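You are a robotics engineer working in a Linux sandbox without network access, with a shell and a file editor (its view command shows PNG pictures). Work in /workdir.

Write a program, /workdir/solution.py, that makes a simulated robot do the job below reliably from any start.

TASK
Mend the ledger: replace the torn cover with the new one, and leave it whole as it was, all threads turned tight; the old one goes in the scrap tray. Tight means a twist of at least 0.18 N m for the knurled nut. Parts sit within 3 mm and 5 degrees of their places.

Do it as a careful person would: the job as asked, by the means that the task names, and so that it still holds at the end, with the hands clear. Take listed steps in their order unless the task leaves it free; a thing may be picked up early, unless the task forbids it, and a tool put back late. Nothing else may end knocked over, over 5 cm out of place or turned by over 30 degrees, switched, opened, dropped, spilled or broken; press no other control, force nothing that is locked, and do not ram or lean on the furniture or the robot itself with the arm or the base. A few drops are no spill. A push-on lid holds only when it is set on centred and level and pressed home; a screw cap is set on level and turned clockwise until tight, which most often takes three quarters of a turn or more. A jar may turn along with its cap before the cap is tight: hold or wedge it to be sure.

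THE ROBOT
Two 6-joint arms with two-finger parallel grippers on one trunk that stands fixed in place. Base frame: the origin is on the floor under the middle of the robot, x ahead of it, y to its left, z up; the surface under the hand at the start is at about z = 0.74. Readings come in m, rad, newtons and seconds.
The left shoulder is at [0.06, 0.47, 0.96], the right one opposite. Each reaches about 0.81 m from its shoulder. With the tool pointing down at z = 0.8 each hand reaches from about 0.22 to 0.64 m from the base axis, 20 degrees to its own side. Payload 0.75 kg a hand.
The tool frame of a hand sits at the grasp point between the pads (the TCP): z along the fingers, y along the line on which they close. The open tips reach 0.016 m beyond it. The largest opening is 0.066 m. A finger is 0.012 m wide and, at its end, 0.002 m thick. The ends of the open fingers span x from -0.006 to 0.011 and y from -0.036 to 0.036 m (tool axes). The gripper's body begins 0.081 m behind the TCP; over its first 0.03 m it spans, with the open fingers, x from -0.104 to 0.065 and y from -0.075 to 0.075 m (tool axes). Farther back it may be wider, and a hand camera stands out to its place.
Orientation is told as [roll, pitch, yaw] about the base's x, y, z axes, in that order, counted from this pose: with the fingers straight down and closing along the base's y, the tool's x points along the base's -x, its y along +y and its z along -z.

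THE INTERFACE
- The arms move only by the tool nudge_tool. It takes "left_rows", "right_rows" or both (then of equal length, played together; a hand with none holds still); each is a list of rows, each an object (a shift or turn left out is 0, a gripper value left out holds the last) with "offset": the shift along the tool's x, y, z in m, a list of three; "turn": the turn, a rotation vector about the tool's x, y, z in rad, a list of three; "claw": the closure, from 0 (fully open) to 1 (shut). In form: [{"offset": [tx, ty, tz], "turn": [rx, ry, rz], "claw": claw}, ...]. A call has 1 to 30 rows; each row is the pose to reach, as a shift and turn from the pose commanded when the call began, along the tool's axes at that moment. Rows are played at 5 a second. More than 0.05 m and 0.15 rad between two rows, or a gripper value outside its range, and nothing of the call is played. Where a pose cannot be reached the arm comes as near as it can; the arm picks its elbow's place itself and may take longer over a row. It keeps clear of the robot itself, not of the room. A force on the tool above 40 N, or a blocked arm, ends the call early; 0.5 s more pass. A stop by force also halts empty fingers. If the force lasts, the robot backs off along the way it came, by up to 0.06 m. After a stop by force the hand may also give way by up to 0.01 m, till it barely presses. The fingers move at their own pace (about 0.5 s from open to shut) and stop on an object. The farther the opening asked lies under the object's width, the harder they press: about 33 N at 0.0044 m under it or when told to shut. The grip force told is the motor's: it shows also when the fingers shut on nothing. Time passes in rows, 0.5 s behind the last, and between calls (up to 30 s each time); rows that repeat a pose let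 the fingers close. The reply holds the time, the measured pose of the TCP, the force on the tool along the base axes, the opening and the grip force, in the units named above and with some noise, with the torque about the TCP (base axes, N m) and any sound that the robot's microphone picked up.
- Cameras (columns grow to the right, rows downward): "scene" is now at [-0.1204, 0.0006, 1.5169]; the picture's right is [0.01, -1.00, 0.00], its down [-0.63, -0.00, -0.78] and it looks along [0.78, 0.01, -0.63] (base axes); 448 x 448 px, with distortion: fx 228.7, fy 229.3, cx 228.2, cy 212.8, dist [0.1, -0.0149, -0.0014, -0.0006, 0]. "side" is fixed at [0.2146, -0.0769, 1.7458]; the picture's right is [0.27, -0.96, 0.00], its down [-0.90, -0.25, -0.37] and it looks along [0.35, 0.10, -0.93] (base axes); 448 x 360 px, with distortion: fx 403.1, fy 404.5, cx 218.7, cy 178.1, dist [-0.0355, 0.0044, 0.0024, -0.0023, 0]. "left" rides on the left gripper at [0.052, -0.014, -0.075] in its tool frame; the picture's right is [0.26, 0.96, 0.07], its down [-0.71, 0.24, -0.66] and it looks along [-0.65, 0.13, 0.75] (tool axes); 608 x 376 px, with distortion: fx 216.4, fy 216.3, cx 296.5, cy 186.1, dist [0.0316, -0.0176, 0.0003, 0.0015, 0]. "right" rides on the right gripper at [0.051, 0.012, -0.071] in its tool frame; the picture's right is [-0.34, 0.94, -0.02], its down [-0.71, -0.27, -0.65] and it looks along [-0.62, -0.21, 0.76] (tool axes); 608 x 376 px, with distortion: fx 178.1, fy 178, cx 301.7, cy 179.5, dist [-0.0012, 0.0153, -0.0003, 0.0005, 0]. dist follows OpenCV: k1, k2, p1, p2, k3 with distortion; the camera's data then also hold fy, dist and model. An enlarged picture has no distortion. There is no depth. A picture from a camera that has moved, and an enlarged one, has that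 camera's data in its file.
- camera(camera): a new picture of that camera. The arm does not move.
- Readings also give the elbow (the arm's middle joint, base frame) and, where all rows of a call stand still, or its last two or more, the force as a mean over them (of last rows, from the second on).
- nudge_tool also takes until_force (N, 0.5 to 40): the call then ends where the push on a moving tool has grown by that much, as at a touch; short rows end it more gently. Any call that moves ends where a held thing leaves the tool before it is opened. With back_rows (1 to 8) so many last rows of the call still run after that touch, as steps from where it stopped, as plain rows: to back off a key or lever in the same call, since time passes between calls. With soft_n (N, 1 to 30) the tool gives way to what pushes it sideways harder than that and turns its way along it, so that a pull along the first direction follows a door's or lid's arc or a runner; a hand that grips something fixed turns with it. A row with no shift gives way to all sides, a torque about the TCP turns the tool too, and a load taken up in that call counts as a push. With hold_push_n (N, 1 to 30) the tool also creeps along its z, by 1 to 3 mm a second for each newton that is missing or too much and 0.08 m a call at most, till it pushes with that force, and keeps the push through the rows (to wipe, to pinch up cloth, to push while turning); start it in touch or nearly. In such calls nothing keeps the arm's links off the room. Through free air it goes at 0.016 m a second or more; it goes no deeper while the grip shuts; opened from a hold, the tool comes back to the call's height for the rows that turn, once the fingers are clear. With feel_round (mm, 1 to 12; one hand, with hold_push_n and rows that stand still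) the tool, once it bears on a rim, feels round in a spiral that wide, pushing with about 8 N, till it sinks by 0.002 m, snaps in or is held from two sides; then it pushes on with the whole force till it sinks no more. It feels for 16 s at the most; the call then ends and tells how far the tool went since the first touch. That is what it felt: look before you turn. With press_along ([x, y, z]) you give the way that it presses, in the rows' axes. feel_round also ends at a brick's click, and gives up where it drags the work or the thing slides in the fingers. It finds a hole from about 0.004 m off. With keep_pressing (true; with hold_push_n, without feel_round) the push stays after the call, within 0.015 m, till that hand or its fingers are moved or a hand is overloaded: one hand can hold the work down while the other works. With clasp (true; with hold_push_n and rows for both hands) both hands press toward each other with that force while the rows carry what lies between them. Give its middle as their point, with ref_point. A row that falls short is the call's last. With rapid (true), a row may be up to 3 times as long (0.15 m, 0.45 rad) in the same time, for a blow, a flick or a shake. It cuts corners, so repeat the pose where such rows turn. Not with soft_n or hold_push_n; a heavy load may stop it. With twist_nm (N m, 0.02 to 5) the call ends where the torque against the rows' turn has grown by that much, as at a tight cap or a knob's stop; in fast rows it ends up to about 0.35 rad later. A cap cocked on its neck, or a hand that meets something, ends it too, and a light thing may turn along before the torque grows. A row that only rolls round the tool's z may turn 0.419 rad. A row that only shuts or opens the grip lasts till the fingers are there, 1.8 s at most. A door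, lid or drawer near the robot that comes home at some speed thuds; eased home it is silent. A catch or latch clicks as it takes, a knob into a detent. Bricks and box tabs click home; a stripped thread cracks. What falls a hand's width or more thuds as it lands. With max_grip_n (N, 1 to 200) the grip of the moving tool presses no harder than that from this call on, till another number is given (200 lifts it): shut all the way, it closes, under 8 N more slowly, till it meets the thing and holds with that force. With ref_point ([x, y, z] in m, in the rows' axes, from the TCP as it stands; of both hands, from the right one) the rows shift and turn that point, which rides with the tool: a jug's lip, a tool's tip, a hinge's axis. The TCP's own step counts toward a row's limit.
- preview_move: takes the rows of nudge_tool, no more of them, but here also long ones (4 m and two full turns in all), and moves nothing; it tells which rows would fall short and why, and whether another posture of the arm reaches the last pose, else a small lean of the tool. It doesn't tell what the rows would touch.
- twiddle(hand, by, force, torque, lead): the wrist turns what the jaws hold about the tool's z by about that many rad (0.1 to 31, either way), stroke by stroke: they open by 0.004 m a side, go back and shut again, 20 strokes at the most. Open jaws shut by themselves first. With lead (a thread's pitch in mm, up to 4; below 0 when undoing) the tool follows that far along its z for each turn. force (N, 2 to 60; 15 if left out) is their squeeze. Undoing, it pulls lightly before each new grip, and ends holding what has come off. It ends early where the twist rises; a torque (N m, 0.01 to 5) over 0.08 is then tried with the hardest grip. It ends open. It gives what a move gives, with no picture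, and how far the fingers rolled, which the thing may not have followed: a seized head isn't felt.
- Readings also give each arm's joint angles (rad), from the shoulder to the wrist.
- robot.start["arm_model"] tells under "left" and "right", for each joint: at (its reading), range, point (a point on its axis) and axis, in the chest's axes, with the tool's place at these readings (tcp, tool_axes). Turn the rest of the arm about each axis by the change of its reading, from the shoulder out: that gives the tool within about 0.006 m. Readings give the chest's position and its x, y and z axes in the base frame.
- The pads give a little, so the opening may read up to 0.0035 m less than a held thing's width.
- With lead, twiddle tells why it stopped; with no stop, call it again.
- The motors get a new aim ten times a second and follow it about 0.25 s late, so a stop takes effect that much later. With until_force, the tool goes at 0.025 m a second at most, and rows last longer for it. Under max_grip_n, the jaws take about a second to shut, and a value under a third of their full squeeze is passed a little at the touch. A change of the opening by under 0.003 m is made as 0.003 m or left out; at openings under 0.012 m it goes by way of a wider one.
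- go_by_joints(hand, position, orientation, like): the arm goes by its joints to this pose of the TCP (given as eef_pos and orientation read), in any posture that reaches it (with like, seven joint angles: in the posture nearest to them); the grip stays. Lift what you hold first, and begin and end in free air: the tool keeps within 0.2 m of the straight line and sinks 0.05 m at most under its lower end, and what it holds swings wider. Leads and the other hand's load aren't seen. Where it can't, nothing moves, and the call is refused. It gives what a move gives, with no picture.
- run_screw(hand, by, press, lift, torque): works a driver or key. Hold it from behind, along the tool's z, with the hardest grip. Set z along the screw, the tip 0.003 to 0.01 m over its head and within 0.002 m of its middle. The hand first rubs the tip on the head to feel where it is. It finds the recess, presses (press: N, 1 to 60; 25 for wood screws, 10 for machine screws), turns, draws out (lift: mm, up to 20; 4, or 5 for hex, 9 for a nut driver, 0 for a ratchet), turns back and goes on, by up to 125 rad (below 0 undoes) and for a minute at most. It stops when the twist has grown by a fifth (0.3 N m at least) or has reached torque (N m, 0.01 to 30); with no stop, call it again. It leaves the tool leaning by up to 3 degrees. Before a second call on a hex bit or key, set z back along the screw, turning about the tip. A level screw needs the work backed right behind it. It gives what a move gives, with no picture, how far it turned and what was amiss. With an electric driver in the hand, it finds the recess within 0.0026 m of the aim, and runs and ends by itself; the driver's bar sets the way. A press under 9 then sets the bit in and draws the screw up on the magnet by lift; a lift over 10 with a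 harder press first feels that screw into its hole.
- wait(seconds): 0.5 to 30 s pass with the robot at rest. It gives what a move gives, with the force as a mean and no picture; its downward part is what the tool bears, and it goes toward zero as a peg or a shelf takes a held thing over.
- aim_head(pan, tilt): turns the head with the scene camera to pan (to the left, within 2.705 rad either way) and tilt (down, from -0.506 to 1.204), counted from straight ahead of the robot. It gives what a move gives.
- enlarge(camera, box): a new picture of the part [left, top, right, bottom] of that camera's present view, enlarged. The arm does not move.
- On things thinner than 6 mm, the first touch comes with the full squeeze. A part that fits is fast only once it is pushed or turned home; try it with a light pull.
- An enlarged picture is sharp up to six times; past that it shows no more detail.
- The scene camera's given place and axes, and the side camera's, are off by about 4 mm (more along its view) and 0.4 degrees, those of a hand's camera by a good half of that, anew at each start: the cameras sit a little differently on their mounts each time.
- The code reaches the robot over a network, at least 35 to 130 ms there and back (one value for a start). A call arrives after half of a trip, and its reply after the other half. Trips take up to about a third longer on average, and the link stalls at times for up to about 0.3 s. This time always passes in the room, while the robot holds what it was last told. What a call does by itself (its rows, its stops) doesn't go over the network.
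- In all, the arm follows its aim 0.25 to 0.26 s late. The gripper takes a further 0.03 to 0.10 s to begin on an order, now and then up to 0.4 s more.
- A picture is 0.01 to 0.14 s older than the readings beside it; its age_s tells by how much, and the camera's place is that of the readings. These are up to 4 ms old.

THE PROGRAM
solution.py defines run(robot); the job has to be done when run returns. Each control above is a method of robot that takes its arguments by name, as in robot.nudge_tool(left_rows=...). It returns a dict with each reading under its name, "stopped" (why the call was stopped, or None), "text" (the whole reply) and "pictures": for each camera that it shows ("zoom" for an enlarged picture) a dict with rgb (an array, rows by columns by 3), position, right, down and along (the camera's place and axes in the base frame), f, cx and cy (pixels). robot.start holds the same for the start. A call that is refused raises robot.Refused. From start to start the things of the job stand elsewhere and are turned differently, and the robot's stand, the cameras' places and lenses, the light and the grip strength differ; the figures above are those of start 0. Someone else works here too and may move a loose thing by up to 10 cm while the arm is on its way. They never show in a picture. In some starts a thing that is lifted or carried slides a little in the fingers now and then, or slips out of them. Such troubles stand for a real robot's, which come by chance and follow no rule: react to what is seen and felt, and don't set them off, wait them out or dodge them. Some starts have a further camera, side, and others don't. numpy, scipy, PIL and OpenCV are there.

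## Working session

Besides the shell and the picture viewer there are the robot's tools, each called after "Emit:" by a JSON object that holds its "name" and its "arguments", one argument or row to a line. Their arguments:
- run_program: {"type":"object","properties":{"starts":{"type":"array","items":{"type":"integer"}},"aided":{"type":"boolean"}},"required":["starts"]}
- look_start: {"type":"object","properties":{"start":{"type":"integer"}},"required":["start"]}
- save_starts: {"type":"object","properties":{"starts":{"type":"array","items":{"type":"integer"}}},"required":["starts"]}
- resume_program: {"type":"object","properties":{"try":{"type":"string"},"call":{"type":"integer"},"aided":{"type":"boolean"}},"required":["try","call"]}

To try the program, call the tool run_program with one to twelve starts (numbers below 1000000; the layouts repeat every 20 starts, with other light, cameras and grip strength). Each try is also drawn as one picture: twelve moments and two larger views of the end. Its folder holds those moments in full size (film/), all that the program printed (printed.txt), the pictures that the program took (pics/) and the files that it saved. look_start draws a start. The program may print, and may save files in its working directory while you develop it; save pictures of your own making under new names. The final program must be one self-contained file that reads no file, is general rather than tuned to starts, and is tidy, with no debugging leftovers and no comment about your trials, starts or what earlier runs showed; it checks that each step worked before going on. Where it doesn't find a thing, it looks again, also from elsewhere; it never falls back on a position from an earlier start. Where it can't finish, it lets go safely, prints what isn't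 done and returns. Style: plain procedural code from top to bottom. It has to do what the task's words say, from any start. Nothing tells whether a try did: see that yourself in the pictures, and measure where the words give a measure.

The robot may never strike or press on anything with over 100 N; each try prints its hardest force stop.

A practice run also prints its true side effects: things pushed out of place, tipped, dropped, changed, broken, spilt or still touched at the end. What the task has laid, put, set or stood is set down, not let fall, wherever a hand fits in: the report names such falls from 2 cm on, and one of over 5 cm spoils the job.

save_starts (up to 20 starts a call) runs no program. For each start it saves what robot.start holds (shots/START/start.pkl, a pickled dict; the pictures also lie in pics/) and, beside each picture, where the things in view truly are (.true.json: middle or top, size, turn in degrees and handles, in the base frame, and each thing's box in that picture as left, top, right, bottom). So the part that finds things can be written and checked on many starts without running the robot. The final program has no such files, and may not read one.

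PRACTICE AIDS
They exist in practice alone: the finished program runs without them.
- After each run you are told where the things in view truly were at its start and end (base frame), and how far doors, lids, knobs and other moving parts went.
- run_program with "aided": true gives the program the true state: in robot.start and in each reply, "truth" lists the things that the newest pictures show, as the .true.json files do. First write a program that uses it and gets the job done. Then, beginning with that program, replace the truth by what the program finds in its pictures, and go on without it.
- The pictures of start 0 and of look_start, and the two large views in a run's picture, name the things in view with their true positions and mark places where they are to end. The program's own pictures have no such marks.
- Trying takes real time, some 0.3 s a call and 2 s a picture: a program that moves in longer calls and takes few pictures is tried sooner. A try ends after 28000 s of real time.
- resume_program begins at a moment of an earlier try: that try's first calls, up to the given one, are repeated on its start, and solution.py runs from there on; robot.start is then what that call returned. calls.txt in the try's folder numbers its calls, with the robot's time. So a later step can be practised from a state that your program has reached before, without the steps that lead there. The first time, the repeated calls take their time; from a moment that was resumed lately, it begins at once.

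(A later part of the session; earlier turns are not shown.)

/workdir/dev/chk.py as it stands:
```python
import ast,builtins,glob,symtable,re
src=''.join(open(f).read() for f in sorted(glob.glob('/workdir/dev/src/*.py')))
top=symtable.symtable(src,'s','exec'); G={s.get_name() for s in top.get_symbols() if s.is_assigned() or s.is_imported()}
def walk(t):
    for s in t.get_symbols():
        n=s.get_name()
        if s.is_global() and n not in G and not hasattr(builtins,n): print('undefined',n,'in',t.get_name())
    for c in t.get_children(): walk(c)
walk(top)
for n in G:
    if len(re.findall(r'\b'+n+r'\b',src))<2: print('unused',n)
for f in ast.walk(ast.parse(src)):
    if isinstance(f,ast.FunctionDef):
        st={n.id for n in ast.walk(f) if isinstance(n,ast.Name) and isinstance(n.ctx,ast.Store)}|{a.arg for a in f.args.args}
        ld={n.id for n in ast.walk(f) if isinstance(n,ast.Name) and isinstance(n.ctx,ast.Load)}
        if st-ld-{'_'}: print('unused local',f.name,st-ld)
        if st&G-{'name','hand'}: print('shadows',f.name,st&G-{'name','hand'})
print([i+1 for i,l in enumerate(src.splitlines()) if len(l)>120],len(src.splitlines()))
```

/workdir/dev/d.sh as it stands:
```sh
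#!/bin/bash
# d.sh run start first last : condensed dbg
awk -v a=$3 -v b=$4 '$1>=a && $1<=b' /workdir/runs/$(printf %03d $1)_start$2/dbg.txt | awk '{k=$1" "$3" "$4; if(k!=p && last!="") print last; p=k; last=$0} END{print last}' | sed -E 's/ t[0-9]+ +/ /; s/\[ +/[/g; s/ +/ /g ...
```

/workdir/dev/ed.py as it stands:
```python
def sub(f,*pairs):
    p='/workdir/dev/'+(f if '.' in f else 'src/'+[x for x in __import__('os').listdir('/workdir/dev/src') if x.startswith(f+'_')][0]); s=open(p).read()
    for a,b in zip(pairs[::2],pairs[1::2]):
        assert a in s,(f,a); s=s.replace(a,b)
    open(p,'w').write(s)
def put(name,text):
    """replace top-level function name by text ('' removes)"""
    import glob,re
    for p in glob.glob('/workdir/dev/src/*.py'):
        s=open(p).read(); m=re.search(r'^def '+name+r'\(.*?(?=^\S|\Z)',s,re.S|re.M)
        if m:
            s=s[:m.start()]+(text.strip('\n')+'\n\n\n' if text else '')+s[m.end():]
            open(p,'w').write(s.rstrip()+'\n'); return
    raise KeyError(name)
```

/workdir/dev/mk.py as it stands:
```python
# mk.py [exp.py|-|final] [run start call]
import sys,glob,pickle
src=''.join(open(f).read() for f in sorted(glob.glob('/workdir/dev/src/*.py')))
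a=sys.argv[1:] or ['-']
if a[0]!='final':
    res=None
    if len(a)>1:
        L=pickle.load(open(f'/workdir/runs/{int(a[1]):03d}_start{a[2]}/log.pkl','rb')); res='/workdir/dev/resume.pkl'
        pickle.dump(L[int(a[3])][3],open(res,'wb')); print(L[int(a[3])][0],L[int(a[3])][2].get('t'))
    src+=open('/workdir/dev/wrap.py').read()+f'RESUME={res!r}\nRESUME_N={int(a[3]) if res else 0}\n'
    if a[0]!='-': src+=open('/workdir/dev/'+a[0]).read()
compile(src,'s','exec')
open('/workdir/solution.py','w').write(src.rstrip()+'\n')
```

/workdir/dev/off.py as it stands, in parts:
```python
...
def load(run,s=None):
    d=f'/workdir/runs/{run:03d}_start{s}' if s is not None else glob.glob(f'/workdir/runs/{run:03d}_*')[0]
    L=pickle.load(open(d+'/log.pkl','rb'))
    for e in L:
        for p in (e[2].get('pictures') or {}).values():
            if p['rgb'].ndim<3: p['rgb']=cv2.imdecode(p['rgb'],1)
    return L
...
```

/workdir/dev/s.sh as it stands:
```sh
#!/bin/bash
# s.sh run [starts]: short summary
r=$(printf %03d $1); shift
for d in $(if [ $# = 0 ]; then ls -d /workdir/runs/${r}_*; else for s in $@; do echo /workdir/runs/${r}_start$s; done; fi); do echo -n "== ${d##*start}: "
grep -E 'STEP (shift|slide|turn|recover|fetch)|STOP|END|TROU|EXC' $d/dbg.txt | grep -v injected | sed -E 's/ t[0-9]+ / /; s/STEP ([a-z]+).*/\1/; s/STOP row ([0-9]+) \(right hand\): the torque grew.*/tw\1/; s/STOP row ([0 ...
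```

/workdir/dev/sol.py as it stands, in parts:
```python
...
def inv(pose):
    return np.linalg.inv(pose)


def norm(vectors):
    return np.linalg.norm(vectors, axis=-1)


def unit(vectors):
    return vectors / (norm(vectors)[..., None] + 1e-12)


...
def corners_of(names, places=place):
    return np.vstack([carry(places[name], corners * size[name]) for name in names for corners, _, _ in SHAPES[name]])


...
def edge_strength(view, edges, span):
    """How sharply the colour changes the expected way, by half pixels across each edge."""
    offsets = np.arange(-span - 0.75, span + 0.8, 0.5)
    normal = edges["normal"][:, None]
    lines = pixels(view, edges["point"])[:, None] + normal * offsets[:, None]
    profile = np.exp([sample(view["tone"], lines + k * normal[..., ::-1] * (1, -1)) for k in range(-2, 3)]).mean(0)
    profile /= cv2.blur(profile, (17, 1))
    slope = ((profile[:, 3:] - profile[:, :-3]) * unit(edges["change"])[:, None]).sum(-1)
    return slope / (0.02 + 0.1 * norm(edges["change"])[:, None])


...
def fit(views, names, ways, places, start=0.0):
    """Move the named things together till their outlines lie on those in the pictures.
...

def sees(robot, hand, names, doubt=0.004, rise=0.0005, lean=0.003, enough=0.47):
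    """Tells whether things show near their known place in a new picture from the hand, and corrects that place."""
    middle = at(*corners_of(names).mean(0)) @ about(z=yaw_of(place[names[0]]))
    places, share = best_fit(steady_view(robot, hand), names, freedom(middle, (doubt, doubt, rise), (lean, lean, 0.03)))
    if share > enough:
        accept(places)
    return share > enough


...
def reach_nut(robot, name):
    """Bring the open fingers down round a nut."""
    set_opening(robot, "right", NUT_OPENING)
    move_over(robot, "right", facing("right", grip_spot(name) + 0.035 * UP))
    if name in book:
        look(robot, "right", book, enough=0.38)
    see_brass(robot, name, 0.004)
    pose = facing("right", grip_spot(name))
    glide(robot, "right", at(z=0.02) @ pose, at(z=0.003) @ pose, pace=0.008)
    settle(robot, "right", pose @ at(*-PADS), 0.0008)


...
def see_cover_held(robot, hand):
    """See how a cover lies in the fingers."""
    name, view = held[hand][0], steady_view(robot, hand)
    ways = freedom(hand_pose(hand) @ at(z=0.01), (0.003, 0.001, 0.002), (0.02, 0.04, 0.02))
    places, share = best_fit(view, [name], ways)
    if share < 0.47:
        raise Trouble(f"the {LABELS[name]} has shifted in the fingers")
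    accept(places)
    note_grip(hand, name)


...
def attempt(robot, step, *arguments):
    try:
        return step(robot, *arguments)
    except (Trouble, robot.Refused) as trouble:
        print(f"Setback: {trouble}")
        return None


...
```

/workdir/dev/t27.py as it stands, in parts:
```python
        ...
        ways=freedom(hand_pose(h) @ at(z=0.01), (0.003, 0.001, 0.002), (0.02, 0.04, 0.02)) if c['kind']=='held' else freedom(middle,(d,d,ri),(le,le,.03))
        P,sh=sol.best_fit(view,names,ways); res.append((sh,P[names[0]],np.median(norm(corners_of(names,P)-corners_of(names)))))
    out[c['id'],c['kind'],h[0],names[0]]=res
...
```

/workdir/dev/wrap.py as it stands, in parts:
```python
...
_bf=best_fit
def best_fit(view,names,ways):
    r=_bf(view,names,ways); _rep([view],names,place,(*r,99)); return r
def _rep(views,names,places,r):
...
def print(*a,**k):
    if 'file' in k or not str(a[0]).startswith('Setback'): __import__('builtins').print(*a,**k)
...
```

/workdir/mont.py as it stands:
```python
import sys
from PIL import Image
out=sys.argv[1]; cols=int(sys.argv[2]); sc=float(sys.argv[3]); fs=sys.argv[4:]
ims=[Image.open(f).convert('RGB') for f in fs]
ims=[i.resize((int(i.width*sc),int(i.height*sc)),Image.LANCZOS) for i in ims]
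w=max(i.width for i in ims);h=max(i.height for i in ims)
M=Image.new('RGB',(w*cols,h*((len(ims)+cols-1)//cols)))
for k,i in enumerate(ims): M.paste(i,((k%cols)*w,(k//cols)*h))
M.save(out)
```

```bash
cd /workdir/dev && python - <<'E'
import pickle,numpy as np
a,b=(pickle.load(open(f'/tmp/{x}.pkl','rb')) for x in 'ab')
for k,r in b.items():
    if r[0][0]<.6 or r[0][2]>.012: print('low',k,round(r[0][0],2),round(r[0][2]*1e3))
for k,r in b.items():
    if len(r)>1 and r[1][0]>.5:
        d=(np.linalg.inv(r[0][1])@r[1][1])[:3,3]*1e3
        if np.linalg.norm(d)>6: print(k,round(r[0][0],2),round(r[1][0],2),round(a[k][1][0],2),d.round(),round(r[1][2]*1e3))
D=np.array([np.linalg.norm((a[k][0][1]-b[k][0][1])[:3,3])*1e3 for k in a]); print(np.percentile(D,[50,90,99,100]))
E
```

```text
low ((43, 45, 383), 'held', 'l', 'torn') 0.59 1
low ((44, 51, 317), 'held', 'r', 'torn') 0.81 21
low ((44, 54, 352), 'plain', 'r', 'torn') 0.42 6
low ((46, 69, 308), 'held', 'l', 'torn') 0.61 14
low ((46, 69, 314), 'held', 'l', 'torn') 0.42 27
((43, 44, 100), 'plain', 'r', 'new') 1.08 0.69 0.5 [-64.  33.  -0.] 19
((43, 45, 715), 'plain', 'r', 'ledger') 0.86 0.55 0.55 [-26.  55.  -1.] 13
((43, 46, 119), 'plain', 'r', 'ledger') 0.75 0.51 0.51 [ 0. 33. -0.] 14
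((43, 46, 753), 'plain', 'r', 'ledger') 0.72 0.56 0.51 [-7. 47. -0.] 21
((43, 49, 299), 'over', 'l', 'torn') 0.72 0.71 0.71 [ 2. 32.  1.] 6
((43, 50, 353), 'plain', 'l', 'tray') 0.82 0.61 0.62 [-0. 33. -0.] 7
((44, 51, 362), 'plain', 'l', 'tray') 0.93 0.93 0.93 [-58.   1.  -0.] 6
((44, 56, 368), 'over', 'l', 'torn') 0.84 0.52 0.51 [-33.  34. -13.] 19
((44, 60, 343), 'plain', 'l', 'tray') 0.97 0.74 0.74 [-0. 29. -0.] 14
((45, 55, 95), 'plain', 'r', 'new') 0.75 0.65 0.66 [ 0. 32. -2.] 16
((46, 61, 352), 'over', 'l', 'torn') 0.81 0.55 0.56 [-30.  34. -10.] 14
((46, 62, 372), 'over', 'l', 'torn') 0.67 0.69 0.66 [-7. 33. -2.] 3
((46, 64, 100), 'plain', 'r', 'new') 0.73 1.04 0.96 [-12.  33.  -0.] 9
((46, 65, 364), 'plain', 'r', 'torn') 0.85 0.61 0.61 [-55.   0.   1.] 14
((46, 65, 854), 'plain', 'r', 'ledger') 0.79 0.63 0.39 [-13.  34.  -1.] 7
((46, 66, 327), 'plain', 'r', 'ledger') 0.74 0.68 0.68 [-13.  33.  -1.] 15
((46, 66, 346), 'plain', 'r', 'torn') 0.81 0.54 0.55 [54. -1. -1.] 12
((46, 68, 430), 'plain', 'r', 'new') 0.97 0.51 0.46 [-50.  -0.  -0.] 18
((46, 68, 676), 'plain', 'r', 'ledger') 0.84 0.59 0.58 [-27.  56.   0.] 9
((46, 69, 300), 'over', 'l', 'torn') 0.74 0.64 0.64 [-3. 32. -3.] 4
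((46, 70, 490), 'plain', 'r', 'ledger') 0.89 0.53 0.52 [ 0. 51.  0.] 12
[ 0.03522196  0.52948294  3.33976971 16.67139235]
```

```bash
cd /workdir/dev && python - <<'E'
from ed import *
put('best_fit','''
def best_fit(view, names, ways, widest=1):
    """The best of several fits from different beginnings, and its share; the less it moves, the more it counts."""
    chance = np.random.default_rng(0)
    best = (place, 0.0)
    for wider, scatter in [(1, 0)] + [(1, 1)] * 7 + [(widest, 0.3)] + [(widest, 0.6)] * 5:
        if best[1] < 0.8:
            start = chance.normal(0, scatter, len(ways))
            places, share, count = fit([{**view, "glare": True}], names, np.multiply(ways, wider), place, start)
            shift = np.median(norm(corners_of(names, places) - corners_of(names)))
            best = max(best, (places, (share + 0.13 - 10 * shift) * (count > 15)), key=lambda entry: entry[1])
    return best
''')
sub('c','''    """How sharply the colour changes the expected way, by half pixels across each edge."""''',
'''    """How sharply the colour changes the expected way, by half pixels across each edge; in glare the hue will do."""''',
'''    slope = ((profile[:, 3:] - profile[:, :-3]) * unit(edges["change"])[:, None]).sum(-1)
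    return slope / (0.02 + 0.1 * norm(edges["change"])[:, None])
''','''    slope, change = profile[:, 3:] - profile[:, :-3], edges["change"][:, None]
    changes = [change, change - change.mean(-1, keepdims=True)] if view.get("glare") else [change]
    return np.max([(slope * unit(wanted)).sum(-1) / (0.02 + 0.1 * norm(wanted)) for wanted in changes], 0)
''')
sub('h','enough=0.47','enough=0.5')
sub('j','enough=0.38','enough=0.4')
sub('k','''best_fit(view, [name], ways)
    if share < 0.47:''','''best_fit(view, [name], ways, 3)
    if share < 0.48:''')
E
python chk.py; sed -i "s/sol.best_fit(view,names,ways)/sol.best_fit(view,names,ways,3 if c['kind']=='held' else 1)/" t27.py; python t27.py /tmp/c.pkl; python mk.py -; rm -rf /workdir/runs/047_*/.link
```

```text
unused run
[] 1920
('held', 'l', 'torn') 54 [0.44 0.59 0.61 0.68 0.7  0.72] 0.9 shift [ 6.  6. 14. 29.]
('held', 'r', 'new') 31 [0.8  0.86 0.86 0.94 1.   1.  ] 1.05 shift [2. 4. 5. 6.]
('held', 'r', 'torn') 107 [0.8  0.8  0.8  0.8  0.81 0.82] 0.98 shift [ 3.  3.  4. 21.]
('loose', 'r', 'torn') 2 [0.95 1.05] 1.0 shift [2. 7.]
('over', 'l', 'torn') 27 [0.67 0.68 0.68 0.72 0.72 0.75] 0.85 shift [4. 4. 6. 6.]
('plain', 'l', 'tray') 27 [0.77 0.8  0.82 0.82 0.85 0.85] 0.93 shift [ 5.  5.  6. 10.]
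('plain', 'r', 'ledger') 99 [0.63 0.67 0.67 0.68 0.69 0.69] 0.94 shift [4. 5. 5. 5.]
('plain', 'r', 'new') 57 [0.68 0.7  0.7  0.73 0.74 0.75] 0.95 shift [5. 5. 5. 8.]
('plain', 'r', 'torn') 28 [0.37 0.65 0.66 0.69 0.7  0.78] 0.86 shift [3. 3. 4. 7.]
wrong [1.04 0.93 0.74 0.71 0.71 0.69 0.69 0.68 0.65 0.64 0.63 0.62 0.59 0.58 0.56 0.56 0.56 0.55 0.53 0.52] 79
```

Emit:
{"name": "run_program", "arguments": {
  "starts": [64,71,72,73,74,75,76,77,78,79],
  "aided": true
}}

```text
start 64: the program ran to its end; ended at 452 s after 328 calls; force stops 0; side effects: ar torn is still touched; picture: runs/048_start64/film.png
truly, at the start (base frame, m): back board middle [0.414, -0.066, 0.775], turned -82.0 degrees; page section middle [0.415, -0.067, 0.756], turned -82.0 degrees; page section middle [0.415, -0.067, 0.765], turned -82.0 degrees; new cover middle [0.452, -0.14, 0.751], turned -73.0 degrees; knurled nut middle [0.362, -0.135, 0.803], turned -74.0 degrees; knurled nut middle [0.483, -0.119, 0.803], turned -148.0 degrees; torn cover middle [0.414, -0.066, 0.786], turned -82.0 degrees; scrap tray top [0.434, 0.426, 0.748], turned -62.0 degrees; scrap tray middle [0.434, 0.426, 0.762], turned -62.0 degrees; leaflet middle [0.747, 0.131, 0.876], turned -86.0 degrees
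truly, at the end (base frame, m): back board middle [0.402, -0.097, 0.771], turned -93.0 degrees; page section middle [0.401, -0.098, 0.752], turned -93.0 degrees; page section middle [0.401, -0.098, 0.761], turned -93.0 degrees; page section middle [0.401, -0.098, 0.77], turned -93.0 degrees; new cover middle [0.444, -0.304, 0.751], turned -85.0 degrees; knurled nut middle [0.395, -0.42, 0.751], turned 158.0 degrees; knurled nut middle [0.607, -0.368, 0.751], turned 104.0 degrees; torn cover middle [0.4, -0.097, 0.817], turned -93.0 degrees; scrap tray top [0.434, 0.426, 0.748], turned -62.0 degrees; guide card middle [0.32, 0.692, 0.795], turned -84.0 degrees; guide card middle [0.316, 0.726, 0.795], turned -84.0 degrees; scrap tray middle [0.434, 0.426, 0.762], turned -62.0 degrees; guide card middle [0.313, 0.761, 0.795], turned -84.0 degrees; guide card middle [0.309, 0.795, 0.795], turned -84.0 degrees; guide stand middle [0.309, 0.797, 0.756], turned -84.0 degrees; guide card middle [0.306, 0.83, 0.795], turned -84.0 degrees
TypeError('best_fit() takes 3 positional arguments but 4 were given')

start 71: the program ran to its end; ended at 478 s after 336 calls; force stops 0; side effects: ar torn is still touched; picture: runs/048_start71/film.png
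truly, at the start (base frame, m): back board middle [0.452, 0.029, 0.775], turned -85.0 degrees; page section middle [0.452, 0.027, 0.754], turned -85.0 degrees; page section middle [0.452, 0.027, 0.764], turned -85.0 degrees; page section middle [0.452, 0.027, 0.773], turned -85.0 degrees; new cover middle [0.461, -0.142, 0.754], turned -85.0 degrees; knurled nut middle [0.392, -0.043, 0.805], turned 179.0 degrees; knurled nut middle [0.523, -0.032, 0.803], turned -85.0 degrees; torn cover middle [0.452, 0.029, 0.787], turned -85.0 degrees; scrap tray top [0.553, 0.345, 0.75], turned -81.0 degrees; scrap tray middle [0.553, 0.345, 0.764], turned -81.0 degrees
truly, at the end (base frame, m): back board middle [0.405, -0.02, 0.775], turned -107.0 degrees; page section middle [0.404, -0.02, 0.754], turned -108.0 degrees; page section middle [0.404, -0.02, 0.764], turned -108.0 degrees; page section middle [0.404, -0.02, 0.774], turned -108.0 degrees; new cover middle [0.443, -0.231, 0.754], turned -100.0 degrees; knurled nut middle [0.321, -0.358, 0.753], turned 33.0 degrees; knurled nut middle [0.446, -0.368, 0.753], turned 157.0 degrees; torn cover middle [0.403, -0.021, 0.821], turned -107.0 degrees; scrap tray top [0.553, 0.345, 0.75], turned -81.0 degrees; guide card middle [0.407, 0.589, 0.795], turned -94.0 degrees; guide card middle [0.409, 0.622, 0.795], turned -94.0 degrees; guide card middle [0.412, 0.656, 0.795], turned -94.0 degrees; guide card middle [0.414, 0.69, 0.795], turned -94.0 degrees; guide card middle [0.417, 0.724, 0.795], turned -94.0 degrees; guide stand middle [0.414, 0.691, 0.758], turned -94.0 degrees; guide card middle [0.419, 0.757, 0.795], turned -94.0 degrees
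TypeError('best_fit() takes 3 positional arguments but 4 were given')

start 72: the program ran to its end; ended at 408 s after 295 calls; force stops 0; side effects: ar torn is still touched; picture: runs/048_start72/film.png
truly, at the start (base frame, m): back board middle [0.453, -0.012, 0.767], turned -103.0 degrees; page section middle [0.452, -0.013, 0.748], turned -103.0 degrees; page section middle [0.452, -0.013, 0.757], turned -103.0 degrees; page section middle [0.452, -0.013, 0.765], turned -103.0 degrees; new cover middle [0.408, -0.293, 0.748], turned -93.0 degrees; knurled nut middle [0.38, -0.057, 0.792], turned -103.0 degrees; knurled nut middle [0.497, -0.085, 0.793], turned -158.0 degrees; torn cover middle [0.453, -0.012, 0.777], turned -103.0 degrees; scrap tray top [0.511, 0.241, 0.744], turned -98.0 degrees; scrap tray middle [0.511, 0.241, 0.759], turned -98.0 degrees
truly, at the end (base frame, m): back board middle [0.439, -0.028, 0.767], turned -109.0 degrees; page section middle [0.438, -0.029, 0.748], turned -109.0 degrees; page section middle [0.438, -0.029, 0.757], turned -109.0 degrees; page section middle [0.438, -0.029, 0.765], turned -109.0 degrees; new cover middle [0.408, -0.293, 0.748], turned -93.0 degrees; knurled nut middle [0.328, -0.142, 0.747], turned 179.0 degrees; knurled nut middle [0.575, -0.406, 0.747], turned 115.0 degrees; torn cover middle [0.438, -0.029, 0.812], turned -108.0 degrees; scrap tray top [0.511, 0.241, 0.744], turned -98.0 degrees; guide card middle [0.382, 0.578, 0.797], turned -93.0 degrees; guide card middle [0.384, 0.617, 0.797], turned -93.0 degrees; guide card middle [0.386, 0.656, 0.797], turned -93.0 degrees; guide card middle [0.388, 0.695, 0.797], turned -93.0 degrees; scrap tray middle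 [0.511, 0.241, 0.759], turned -98.0 degrees; guide card middle [0.39, 0.734, 0.797], turned -93.0 degrees; guide stand middle [0.388, 0.695, 0.754], turned -93.0 degrees
TypeError('best_fit() takes 3 positional arguments but 4 were given')

start 73: the program ran to its end; ended at 405 s after 288 calls; force stops 0; side effects: ar torn is still touched; picture: runs/048_start73/film.png
truly, at the start (base frame, m): back board middle [0.421, -0.034, 0.772], turned -76.0 degrees; page section middle [0.422, -0.035, 0.752], turned -76.0 degrees; page section middle [0.422, -0.035, 0.761], turned -76.0 degrees; page section middle [0.422, -0.035, 0.77], turned -76.0 degrees; new cover middle [0.56, -0.306, 0.752], turned -76.0 degrees; knurled nut middle [0.376, -0.11, 0.798], turned -76.0 degrees; knurled nut middle [0.497, -0.081, 0.799], turned 78.0 degrees; torn cover middle [0.421, -0.034, 0.783], turned -76.0 degrees; scrap tray top [0.407, 0.254, 0.747], turned -88.0 degrees; scrap tray middle [0.407, 0.254, 0.76], turned -88.0 degrees; leaflet middle [0.73, 0.048, 0.873], turned -87.0 degrees
truly, at the end (base frame, m): back board middle [0.404, -0.06, 0.772], turned -87.0 degrees; page section middle [0.403, -0.062, 0.752], turned -87.0 degrees; page section middle [0.403, -0.062, 0.761], turned -88.0 degrees; page section middle [0.403, -0.062, 0.77], turned -88.0 degrees; new cover middle [0.56, -0.306, 0.752], turned -76.0 degrees; knurled nut middle [0.349, -0.212, 0.751], turned -164.0 degrees; knurled nut middle [0.372, -0.307, 0.751], turned -18.0 degrees; torn cover middle [0.403, -0.061, 0.818], turned -87.0 degrees; scrap tray top [0.407, 0.254, 0.747], turned -88.0 degrees; guide card middle [0.289, 0.517, 0.793], turned -115.0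 degrees; guide card middle [0.304, 0.547, 0.793], turned -115.0 degrees; guide card middle [0.318, 0.577, 0.793], turned -115.0 degrees; guide card middle [0.332, 0.607, 0.793], turned -115.0 degrees; guide card middle [0.346, 0.638, 0.793], turned -115.0 degrees; guide stand middle [0.332, 0.608, 0.756], turned -115.0 degrees; guide card middle [0.36, 0.668, 0.793], turned -115.0 degrees
TypeError('best_fit() takes 3 positional arguments but 4 were given')

start 74: the program ran to its end; ended at 500 s after 364 calls; force stops 0; side effects: ar torn is still touched; picture: runs/048_start74/film.png
truly, at the start (base frame, m): back board middle [0.423, -0.015, 0.779], turned -103.0 degrees; page section middle [0.423, -0.016, 0.76], turned -103.0 degrees; page section middle [0.423, -0.016, 0.769], turned -103.0 degrees; page section middle [0.423, -0.016, 0.777], turned -103.0 degrees; new cover middle [0.457, -0.093, 0.756], turned -92.0 degrees; knurled nut middle [0.353, -0.059, 0.805], turned 12.0 degrees; knurled nut middle [0.466, -0.086, 0.803], turned -103.0 degrees; torn cover middle [0.423, -0.015, 0.789], turned -103.0 degrees; scrap tray top [0.554, 0.24, 0.753], turned -112.0 degrees; scrap tray middle [0.554, 0.24, 0.767], turned -112.0 degrees
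truly, at the end (base frame, m): back board middle [0.412, -0.025, 0.775], turned -106.0 degrees; page section middle [0.412, -0.026, 0.757], turned -106.0 degrees; page section middle [0.412, -0.026, 0.765], turned -106.0 degrees; page section middle [0.412, -0.026, 0.774], turned -106.0 degrees; new cover middle [0.443, -0.221, 0.756], turned -96.0 degrees; knurled nut middle [0.388, -0.365, 0.756], turned -97.0 degrees; knurled nut middle [0.466, -0.366, 0.756], turned 149.0 degrees; torn cover middle [0.411, -0.025, 0.821], turned -106.0 degrees; scrap tray top [0.554, 0.24, 0.753], turned -112.0 degrees; guide card middle [0.502, 0.645, 0.802], turned -94.0 degrees; scrap tray middle [0.554, 0.24, 0.767], turned -112.0 degrees; guide card middle [0.505, 0.681, 0.802], turned -94.0 degrees; guide card middle [0.508, 0.717, 0.802], turned -94.0 degrees; guide card middle [0.511, 0.753, 0.802], turned -94.0 degrees; guide card middle [0.513, 0.789, 0.802], turned -94.0 degrees; guide stand middle [0.511, 0.754, 0.762], turned -94.0 degrees
TypeError('best_fit() takes 3 positional arguments but 4 were given')

start 75: the program ran to its end; ended at 430 s after 296 calls; force stops 0; side effects: ar torn is still touched; picture: runs/048_start75/film.png
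truly, at the start (base frame, m): back board middle [0.466, -0.163, 0.76], turned -142.0 degrees; page section middle [0.465, -0.165, 0.741], turned -142.0 degrees; page section middle [0.465, -0.165, 0.75], turned -142.0 degrees; page section middle [0.465, -0.164, 0.758], turned -142.0 degrees; new cover middle [0.445, -0.294, 0.738], turned -104.0 degrees; knurled nut middle [0.383, -0.154, 0.785], turned 51.0 degrees; knurled nut middle [0.456, -0.246, 0.786], turned -142.0 degrees; torn cover middle [0.467, -0.163, 0.77], turned -142.0 degrees; scrap tray top [0.525, 0.177, 0.735], turned -102.0 degrees; partition middle [0.531, -0.655, 0.814], turned -96.0 degrees; scrap tray middle [0.525, 0.177, 0.748], turned -102.0 degrees; partition middle [0.577, -0.661, 0.814], turned -96.0 degrees
truly, at the end (base frame, m): back board middle [0.466, -0.167, 0.757], turned -142.0 degrees; page section middle [0.465, -0.168, 0.738], turned -142.0 degrees; page section middle [0.465, -0.168, 0.747], turned -142.0 degrees; page section middle [0.465, -0.168, 0.756], turned -142.0 degrees; new cover middle [0.404, -0.382, 0.738], turned -108.0 degrees; knurled nut middle [0.567, -0.455, 0.738], turned -55.0 degrees; knurled nut middle [0.324, -0.488, 0.738], turned 106.0 degrees; torn cover middle [0.465, -0.168, 0.804], turned -142.0 degrees; scrap tray top [0.525, 0.177, 0.735], turned -102.0 degrees; guide card middle [0.464, 0.609, 0.781], turned -96.0 degrees; guide card middle [0.468, 0.643, 0.781], turned -96.0 degrees; guide card middle [0.471, 0.677, 0.781], turned -96.0 degrees; guide card middle [0.475, 0.711, 0.781], turned -96.0 degrees; guide card middle [0.478, 0.745, 0.781], turned -96.0 degrees; guide stand middle [0.475, 0.712, 0.743], turned -96.0 degrees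; scrap tray middle [0.525, 0.177, 0.748], turned -102.0 degrees
TypeError('best_fit() takes 3 positional arguments but 4 were given')

start 76: the program ran to its end; ended at 436 s after 299 calls; force stops 0; side effects: ar torn is still touched; picture: runs/048_start76/film.png
truly, at the start (base frame, m): back board middle [0.449, -0.043, 0.778], turned -105.0 degrees; page section middle [0.449, -0.045, 0.757], turned -105.0 degrees; page section middle [0.449, -0.045, 0.767], turned -105.0 degrees; page section middle [0.449, -0.045, 0.776], turned -105.0 degrees; new cover middle [0.456, -0.226, 0.754], turned -84.0 degrees; knurled nut middle [0.368, -0.09, 0.807], turned -105.0 degrees; knurled nut middle [0.495, -0.124, 0.808], turned 59.0 degrees; torn cover middle [0.449, -0.043, 0.789], turned -105.0 degrees; scrap tray top [0.449, 0.289, 0.75], turned -98.0 degrees; scrap tray middle [0.449, 0.289, 0.764], turned -98.0 degrees
truly, at the end (base frame, m): back board middle [0.447, -0.049, 0.776], turned -106.0 degrees; page section middle [0.446, -0.051, 0.755], turned -106.0 degrees; page section middle [0.446, -0.051, 0.764], turned -106.0 degrees; page section middle [0.446, -0.051, 0.774], turned -106.0 degrees; new cover middle [0.44, -0.272, 0.754], turned -95.0 degrees; knurled nut middle [0.329, -0.397, 0.754], turned 150.0 degrees; knurled nut middle [0.494, -0.433, 0.754], turned -41.0 degrees; torn cover middle [0.445, -0.05, 0.822], turned -106.0 degrees; scrap tray top [0.449, 0.289, 0.75], turned -98.0 degrees; guide card middle [0.336, 0.541, 0.8], turned -63.0 degrees; guide card middle [0.319, 0.574, 0.8], turned -63.0 degrees; guide card middle [0.353, 0.508, 0.8], turned -63.0 degrees; guide card middle [0.303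, 0.607, 0.8], turned -63.0 degrees; guide card middle [0.286, 0.64, 0.8], turned -63.0 degrees; guide card middle [0.27, 0.673, 0.8], turned -63.0 degrees; guide stand middle [0.302, 0.608, 0.759], turned -63.0 degrees
TypeError('best_fit() takes 3 positional arguments but 4 were given')

start 77: the program ran to its end; ended at 513 s after 354 calls; force stops 0; side effects: ar torn is still touched; picture: runs/048_start77/film.png
truly, at the start (base frame, m): back board middle [0.515, -0.082, 0.765], turned -97.0 degrees; page section middle [0.515, -0.084, 0.746], turned -97.0 degrees; page section middle [0.515, -0.084, 0.755], turned -97.0 degrees; new cover middle [0.612, -0.277, 0.745], turned -67.0 degrees; knurled nut middle [0.445, -0.137, 0.793], turned -38.0 degrees; knurled nut middle [0.569, -0.153, 0.792], turned -97.0 degrees; torn cover middle [0.515, -0.082, 0.776], turned -97.0 degrees; scrap tray top [0.518, 0.233, 0.741], turned -61.0 degrees; scrap tray middle [0.518, 0.233, 0.755], turned -61.0 degrees
truly, at the end (base frame, m): back board middle [0.483, -0.103, 0.765], turned -112.0 degrees; page section middle [0.482, -0.105, 0.746], turned -112.0 degrees; page section middle [0.482, -0.105, 0.755], turned -112.0 degrees; page section middle [0.482, -0.105, 0.764], turned -112.0 degrees; new cover middle [0.581, -0.323, 0.745], turned -80.0 degrees; knurled nut middle [0.392, -0.224, 0.745], turned -136.0 degrees; knurled nut middle [0.405, -0.372, 0.745], turned 156.0 degrees; torn cover middle [0.482, -0.103, 0.811], turned -112.0 degrees; scrap tray top [0.518, 0.233, 0.741], turned -61.0 degrees; guide card middle [0.424, 0.595, 0.787], turned -90.0 degrees; guide card middle [0.424, 0.629, 0.787], turned -90.0 degrees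; guide card middle [0.424, 0.662, 0.787], turned -90.0 degrees; guide card middle [0.424, 0.696, 0.787], turned -90.0 degrees; guide card middle [0.424, 0.73, 0.787], turned -90.0 degrees; guide stand middle [0.424, 0.697, 0.749], turned -90.0 degrees; guide card middle [0.424, 0.764, 0.787], turned -90.0 degrees
TypeError('best_fit() takes 3 positional arguments but 4 were given')

start 78: the program ran to its end; ended at 488 s after 363 calls; force stops 0; side effects: ar torn is still touched; picture: runs/048_start78/film.png
truly, at the start (base frame, m): back board middle [0.478, -0.204, 0.763], turned -116.0 degrees; page section middle [0.477, -0.206, 0.744], turned -116.0 degrees; page section middle [0.477, -0.205, 0.753], turned -116.0 degrees; page section middle [0.477, -0.205, 0.762], turned -116.0 degrees; new cover middle [0.51, -0.333, 0.74], turned -120.0 degrees; knurled nut middle [0.395, -0.233, 0.792], turned -116.0 degrees; knurled nut middle [0.507, -0.286, 0.793], turned 131.0 degrees; torn cover middle [0.478, -0.203, 0.774], turned -116.0 degrees; scrap tray top [0.465, 0.159, 0.736], turned -119.0 degrees; scrap tray middle [0.465, 0.159, 0.749], turned -119.0 degrees; partition middle [0.474, -0.743, 0.815], turned -96.0 degrees
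truly, at the end (base frame, m): back board middle [0.474, -0.207, 0.76], turned -116.0 degrees; page section middle [0.474, -0.208, 0.74], turned -115.0 degrees; page section middle [0.474, -0.208, 0.749], turned -115.0 degrees; page section middle [0.474, -0.209, 0.758], turned -115.0 degrees; new cover middle [0.482, -0.434, 0.74], turned -112.0 degrees; knurled nut middle [0.331, -0.304, 0.739], turned 166.0 degrees; knurled nut middle [0.294, -0.39, 0.739], turned 62.0 degrees; torn cover middle [0.474, -0.207, 0.809], turned -115.0 degrees; scrap tray top [0.465, 0.159, 0.736], turned -119.0 degrees; guide card middle [0.402, 0.512, 0.787], turned -96.0 degrees; guide card middle [0.406, 0.549, 0.787], turned -96.0 degrees; guide card middle [0.409, 0.586, 0.787], turned -96.0 degrees; guide card middle [0.413, 0.624, 0.787], turned -96.0 degrees; guide card middle [0.417, 0.661, 0.787], turned -96.0 degrees; guide stand middle [0.413, 0.625, 0.745], turned -96.0 degrees; guide card middle [0.42, 0.698, 0.787], turned -96.0 degrees
TypeError('best_fit() takes 3 positional arguments but 4 were given')

start 79: the program ran to its end; ended at 401 s after 293 calls; force stops 0; side effects: ar torn is still touched; picture: runs/048_start79/film.png
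truly, at the start (base frame, m): back board middle [0.423, 0.062, 0.772], turned -93.0 degrees; page section middle [0.423, 0.061, 0.752], turned -93.0 degrees; page section middle [0.423, 0.061, 0.761], turned -93.0 degrees; page section middle [0.423, 0.061, 0.77], turned -93.0 degrees; new cover middle [0.58, -0.249, 0.752], turned -83.0 degrees; knurled nut middle [0.358, 0.004, 0.8], turned 123.0 degrees; knurled nut middle [0.481, -0.004, 0.799], turned -169.0 degrees; torn cover middle [0.423, 0.062, 0.783], turned -93.0 degrees; scrap tray top [0.481, 0.324, 0.748], turned -84.0 degrees; scrap tray middle [0.481, 0.324, 0.76], turned -84.0 degrees
truly, at the end (base frame, m): back board middle [0.377, 0.021, 0.772], turned -116.0 degrees; page section middle [0.376, 0.02, 0.752], turned -116.0 degrees; page section middle [0.376, 0.02, 0.761], turned -116.0 degrees; page section middle [0.376, 0.02, 0.77], turned -116.0 degrees; new cover middle [0.58, -0.249, 0.752], turned -83.0 degrees; knurled nut middle [0.346, -0.136, 0.751], turned 24.0 degrees; knurled nut middle [0.396, -0.204, 0.751], turned 85.0 degrees; torn cover middle [0.375, 0.021, 0.816], turned -116.0 degrees; scrap tray top [0.481, 0.324, 0.748], turned -84.0 degrees; guide card middle [0.464, 0.591, 0.8], turned -102.0 degrees; guide card middle [0.472, 0.628, 0.8], turned -102.0 degrees; guide card middle [0.48, 0.665, 0.8], turned -102.0 degrees; guide card middle [0.488, 0.702, 0.8], turned -102.0 degrees; scrap tray middle [0.481, 0.324, 0.76], turned -84.0 degrees; guide card middle [0.496, 0.739, 0.8], turned -102.0 degrees; guide stand middle [0.488, 0.703, 0.758], turned -102.0 degrees
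TypeError('best_fit() takes 3 positional arguments but 4 were given')
```

```bash
cd /workdir/dev && python - <<'E'
from ed import *
sub('wrap.py','''def best_fit(view,names,ways):
    r=_bf(view,names,ways);''','''def best_fit(view,names,ways,*a):
    r=_bf(view,names,ways,*a);''')
sub('l','except (Trouble, robot.Refused) as trouble:','except (Trouble, robot.Refused, ValueError, cv2.error) as trouble:')
E
./s.sh 48 | cut -c1-230; ./d.sh 48 71 300 336; ./d.sh 44 54 335 362; ls ../runs/044_start54/fits/0352*; python ../mont.py ../pics/a.png 2 1.0 ../runs/044_start54/fits/0352* ../runs/046_start69/fits/030[08]_torn.jpg ../runs/046_start69/fits/0314_torn.jpg
```

```text
== 64: 95 slide|120 slide|328 EXC TypeError('best_fit() takes 3 positional arguments but 4 were given') [('g', 'return f(robot,*a,**k)'), ('scrap_torn_cover', 'lift_cover(robot, "right")'), ('lift_cover', 'see_cover_held(robot|328
== 71: 90 slide|113 shift|336 EXC TypeError('best_fit() takes 3 positional arguments but 4 were given') [('g', 'return f(robot,*a,**k)'), ('scrap_torn_cover', 'lift_cover(robot, "right")'), ('lift_cover', 'see_cover_held(robot|336
== 72: 90 shift|101 lost9|101 T:shift_ledger>glide>note_command|295 EXC TypeError('best_fit() takes 3 positional arguments but 4 were given') [('g', 'return f(robot,*a,**k)'), ('scrap_torn_cover', 'lift_cover(robot, "right")'), ('
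== 73: 90 shift|288 EXC TypeError('best_fit() takes 3 positional arguments but 4 were given') [('g', 'return f(robot,*a,**k)'), ('scrap_torn_cover', 'lift_cover(robot, "right")'), ('lift_cover', 'see_cover_held(robot|288 END real 
== 74: 95 shift|122 slide|149 shift|364 EXC TypeError('best_fit() takes 3 positional arguments but 4 were given') [('g', 'return f(robot,*a,**k)'), ('scrap_torn_cover', 'lift_cover(robot, "right")'), ('lift_cover', 'see_cover_held
== 75: 90 slide|296 EXC TypeError('best_fit() takes 3 positional arguments but 4 were given') [('g', 'return f(robot,*a,**k)'), ('scrap_torn_cover', 'lift_cover(robot, "right")'), ('lift_cover', 'see_cover_held(robot|296 END real 
== 76: 93 slide|299 EXC TypeError('best_fit() takes 3 positional arguments but 4 were given') [('g', 'return f(robot,*a,**k)'), ('scrap_torn_cover', 'lift_cover(robot, "right")'), ('lift_cover', 'see_cover_held(robot|299 END real 
== 77: 92 slide|101 lost9|101 T:slide_new_cover>glide>note_command|114 slide|137 shift|354 EXC TypeError('best_fit() takes 3 positional arguments but 4 were given') [('g', 'return f(robot,*a,**k)'), ('scrap_torn_cover', 'lift_cove
== 78: 90 slide|179 lost5|179 T:unscrew>glide>note_command|191 recover|363 EXC TypeError('best_fit() takes 3 positional arguments but 4 were given') [('g', 'return f(robot,*a,**k)'), ('scrap_torn_cover', 'lift_cover(robot, "right"
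== 79: 90 shift|293 EXC TypeError('best_fit() takes 3 positional arguments but 4 were given') [('g', 'return f(robot,*a,**k)'), ('scrap_torn_cover', 'lift_cover(robot, "right")'), ('lift_cover', 'see_cover_held(robot|293 END real 
306 STEP take_nut_off nut1
314 fit ledger+ 0.79 264 d [0. 0. -0.] [0. 0. 0.] -> [389.8 -79.3 740.6] -17.1 0.3
315 fit tray 0.96 207 d [0. 0. 0.] [0. 0. 0.] -> [555.2 347.2 738.6] 9.6 0.0
316 fit new 0.85 281 d [-0. -0. 0.] [0. 0. -0.] -> [437.3 -293.9 739.2] -10.1 0.0
316 STEP scrap_torn_cover
323 fit ledger+ 0.79 264 d [0. 0. -0.] [0. 0. 0.] -> [390. -79.3 740.2] -17.1 0.3
324 fit tray 0.95 207 d [-0. 0. 0.] [0. 0. 0.] -> [555.2 347.2 738.6] 9.6 0.0
325 fit new 0.84 281 d [0. 0. 0.] [0. 0. -0.] -> [437.3 -293.9 739.2] -10.1 0.0
330 fit ledger+ 0.68 99 d [-0.7 -0.1 0.5] [0. 0. -0.4] -> [389.3 -79.2 741.1] -17.5 0.0
336 EXC TypeError('best_fit() takes 3 positional arguments but 4 were given') [('g', 'return f(robot,*a,**k)'), ('scrap_torn_cover', 'lift_cover(robot
336 END real 459 cpu 40
335 fit ledger+ 0.72 235 d [-0. -0. 0.] [0. 0. 0.] -> [405.7 -77.7 736.5] -13.5 0.2
336 fit ledger+ 0.72 235 d [-0. -0. 0.1] [-0. 0. 0.] -> [405.6 -77.7 736.5] -13.5 0.2
337 fit tray 0.97 166 d [0. -0. 0.] [0. 0. 0.] -> [564.8 246.4 731.8] 157.6 0.0
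338 fit new 0.32 227 d [0. -0. 0.] [0. 0. 0.] -> [470.3 -287.2 735.9] -2.3 0.0
339 fit new 0.90 218 d [0. 0. -0.] [0. 0. 0.] -> [541.5 -290.2 735.5] -2.4 0.0
339 STEP scrap_torn_cover
346 fit tray 0.97 166 d [0. -0. 0.] [0. 0. 0.] -> [564.8 246.4 731.8] 157.6 0.0
347 fit torn 0.74 174 d [0.2 0. -0.2] [-0. -0. -0.] -> [385.6 -76.3 792.6] -13.1 3.6
352 fit torn 0.58 99 d [23.1 4.1 -26.9] [-1.3 -3.4 -0.9] -> [407.2 -77.2 764.5] -13.9 1.4
358 fit torn 0.81 99 d [0.6 1.4 -0.3] [1.6 -0.5 0.5] -> [406. -77.5 799.4] -13.5 0.3
361 fit torn 0.77 99 d [0.8 0.1 -0.1] [0. -0.2 -0. ] -> [403.9 -80.2 815.8] -13.9 0.6
../runs/044_start54/fits/0352_torn.jpg
```

View /workdir/pics/a.png

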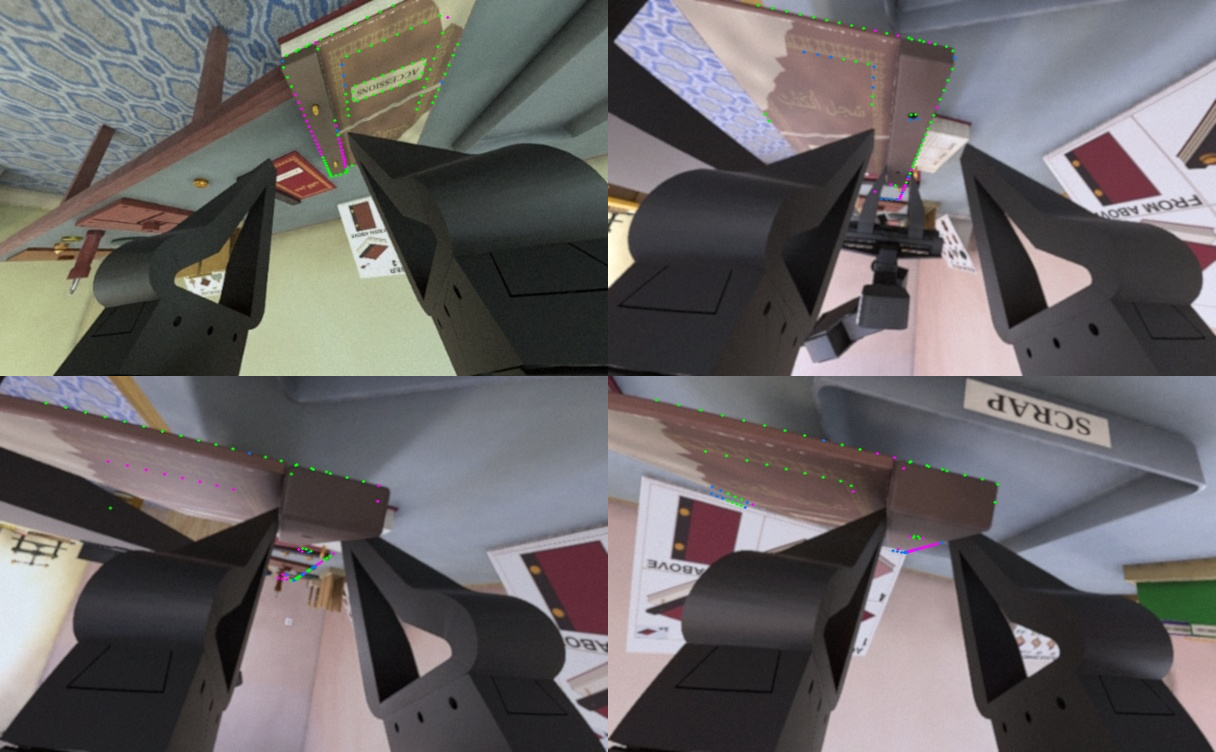

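```bash
cd /workdir/dev && python v.py 46 69 294 322; ./d.sh 46 69 294 330; python v.py 44 51 310 322 XXX; ./d.sh 44 51 310 325; cat > t28.py <<'E'
from lib import *
for d in sorted(glob.glob('/workdir/runs/04[23456]_*')+glob.glob('/workdir/runs/03[149]_*')):
    r,s=int(d.split('/')[-1][:3]),int(d.split('start')[1]); L=pickle.load(open(d+'/log.pkl','rb')); m=(0,)
    for i,e in enumerate(L):
        if e[3] and any(v[0] in('torn','new') for v in e[3]['held'].values()) and 'slide' not in e[2]['who']:
            for t in e[2].get('truth') or []:
                if t['name'] in('torn cover','new cover'): m=max(m,(t.get('tilt') or 0,i,e[2]['who'][-40:]))
    if m[0]>4: print(r,s,m)
E
python t28.py
```

```text
    294 TRUE back [ 468 -128  763  -96    0] new  [ 444 -330  743  -79    0] knur [ 517 -452  743    0    0] knur [ 440 -465  743    0    0] torn [414  -1 831   0   0] scra [535 224 739 -70   0]
296 take_cover>set_opening l [ 282.2  516.7 1040.4] F [1 0 0] Mz 0.02 w 46.9 
297 move_over>travel l [475.5 110.5 911.3] F [-10   6   0] Mz -0.05 w 46.9 
298 move_over>glide l [478.2 108.6 909. ] F [-10   5   1] Mz -0.01 w 46.9 
301 take_cover>glide l [482.1  73.4 848.5] F [-11   8   3] Mz -0.25 w 46.9 
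302 settle>creep l [480.7  72.  846.3] F [-3  2  3] Mz -0.06 w 46.9 
303 grip>set_opening l [480.9  71.7 846.3] F [ 7 -5 -1] Mz 0.02 w 33.1 
304 let_go>set_opening r [479.4 -63.  849.6] F [ 5  4 -1] Mz 0.0 w 47.1 
    304 TRUE torn [409   6 816  -5  12]
305 hand_over>glide r [478.2 -96.  907.1] F [12  8 -2] Mz 0.03 w 47.1 
306 park>travel r [ 283.2 -516.1 1040.8] F [ 7 -1  3] Mz 0.11 w 47.1 
309 move_over>glide l [445.7 136.4 840.5] F [-6  9  0] Mz -0.16 w 32.4 
    309 TRUE torn [532 102 805 110  15]
310 move_over>glide l [445.  134.8 836.8] F [-6  8  3] Mz -0.06 w 32.4 
    311 TRUE torn [532 101 802 111  13]
315 lay_in_tray>glide l [439.2 250.6 803.8] F [-6  6  3] Mz 0.13 w 32.4 
    315 TRUE torn [530 222 783 112   2]
316 touch_down>glide l [440.2 249.4 767.2] F [-5  4  5] Mz 0.07 w 32.4 
    316 TRUE torn [531 221 749 112   1]
317 touch_down>creep l [441.3 249.5 763.9] F [-6  2 16] Mz 0.04 w 32.4 
318 lay_in_tray>touch_down l [441.2 249.6 763.8] F [ 1 -2  0] Mz 0.09 w 32.4 
319 let_go>set_opening l [441.4 249.3 764. ] F [ 2 -4 -2] Mz 0.03 w 39.3 
320 withdraw>glide l [440.7 249.6 856.8] F [-1  2 -6] Mz -0.1 w 39.3 
321 park>travel l [ 282.9  516.7 1040.2] F [6 0 2] Mz 0.08 w 39.3 
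322 park>travel r [ 282.7 -516.4 1040.6] F [6 0 2] Mz 0.09 w 47.1 
295 fit torn 0.90 99 d [-0.1 0. 0.2] [-0.1 0.1 -0. ] -> [478. -2. 825.] 90.3 0.5
300 fit torn 0.63 99 d [-4.1 3.5 11.1] [5.2 9.1 -3.5] -> [474.8 -6.1 836. ] 87.1 10.9
308 fit torn 0.61 99 d [-3.7 1.3 -4.4] [-1.8 -7.2 -2.2] -> [472.7 -9.7 831.6] 84.2 3.7
312 fit tray 0.79 99 d [-1.3 -2. 0.2] [-0.1 0. 0.2] -> [536.1 223.3 735.8] -160.3 0.1
314 fit torn 0.57 99 d [7.1 1.2 -18. ] [1. -10.7 -1. ] -> [514.9 159.5 800. ] -161.4 11.2
319 STEP scrap_torn_cover
327 fit tray 0.93 144 d [0. 0. 0.] [0. 0. -0.] -> [535.3 221.4 735.8] -160.3 0.0
328 fit torn 0.69 176 d [0.4 -0. 0.3] [-0. 0. 0.1] -> [507. 275.6 746.9] -158.2 0.5
328 STEP fit_new_cover
    310 TRUE back [ 400   -3  775 -108    0] new  [ 447 -244  754 -100    0] knur [ 317 -345  753    0    0] knur [ 442 -387  753    0    0] torn [ 399   -3  787 -108    0] scra [553 345 750 -81   0]
    312 TRUE torn [ 398   -5  819 -108    2]
    315 TRUE torn [ 395   -9  803 -108   11]
314 fit torn 0.88 99 d [0.4 0.6 -1.8] [0.2 1. 0.4] -> [377.7 -71.3 807.1] -18.1 1.8
317 fit torn 0.74 99 d [-2. -2.3 -20.2] [-11. 0.1 0.5] -> [374.8 -76. 803.2] -18.0 11.3
318 STOP row 1 (right hand): the held thing left the tool.
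318 TROUBLE the right hand was stopped: stopped in row 1 (right hand): the held thing left the tool; the commanded pose is now the measured one attemp
321 STEP scrap_torn_cover
34 15 (5, 314, '_in_tray>see_cover_held>steady_view>snap')
34 19 (6, 323, '_in_tray>see_cover_held>steady_view>snap')
34 5 (11, 395, 'ft_cover>see_cover_held>steady_view>snap')
39 29 (5, 501, '_in_tray>see_cover_held>steady_view>snap')
42 41 (6, 339, 'tempt>scrap_torn_cover>lay_in_tray>glide')
43 51 (8, 896, '_torn_cover>lay_in_tray>touch_down>glide')
44 51 (11, 340, 'ft_cover>see_cover_held>steady_view>snap')
44 52 (15, 331, 'attempt>regain>travel')
44 54 (5, 383, 'tempt>scrap_torn_cover>lay_in_tray>glide')
46 69 (15, 309, 'p_torn_cover>lay_in_tray>move_over>glide')
46 70 (6, 383, '_in_tray>see_cover_held>steady_view>snap')
```

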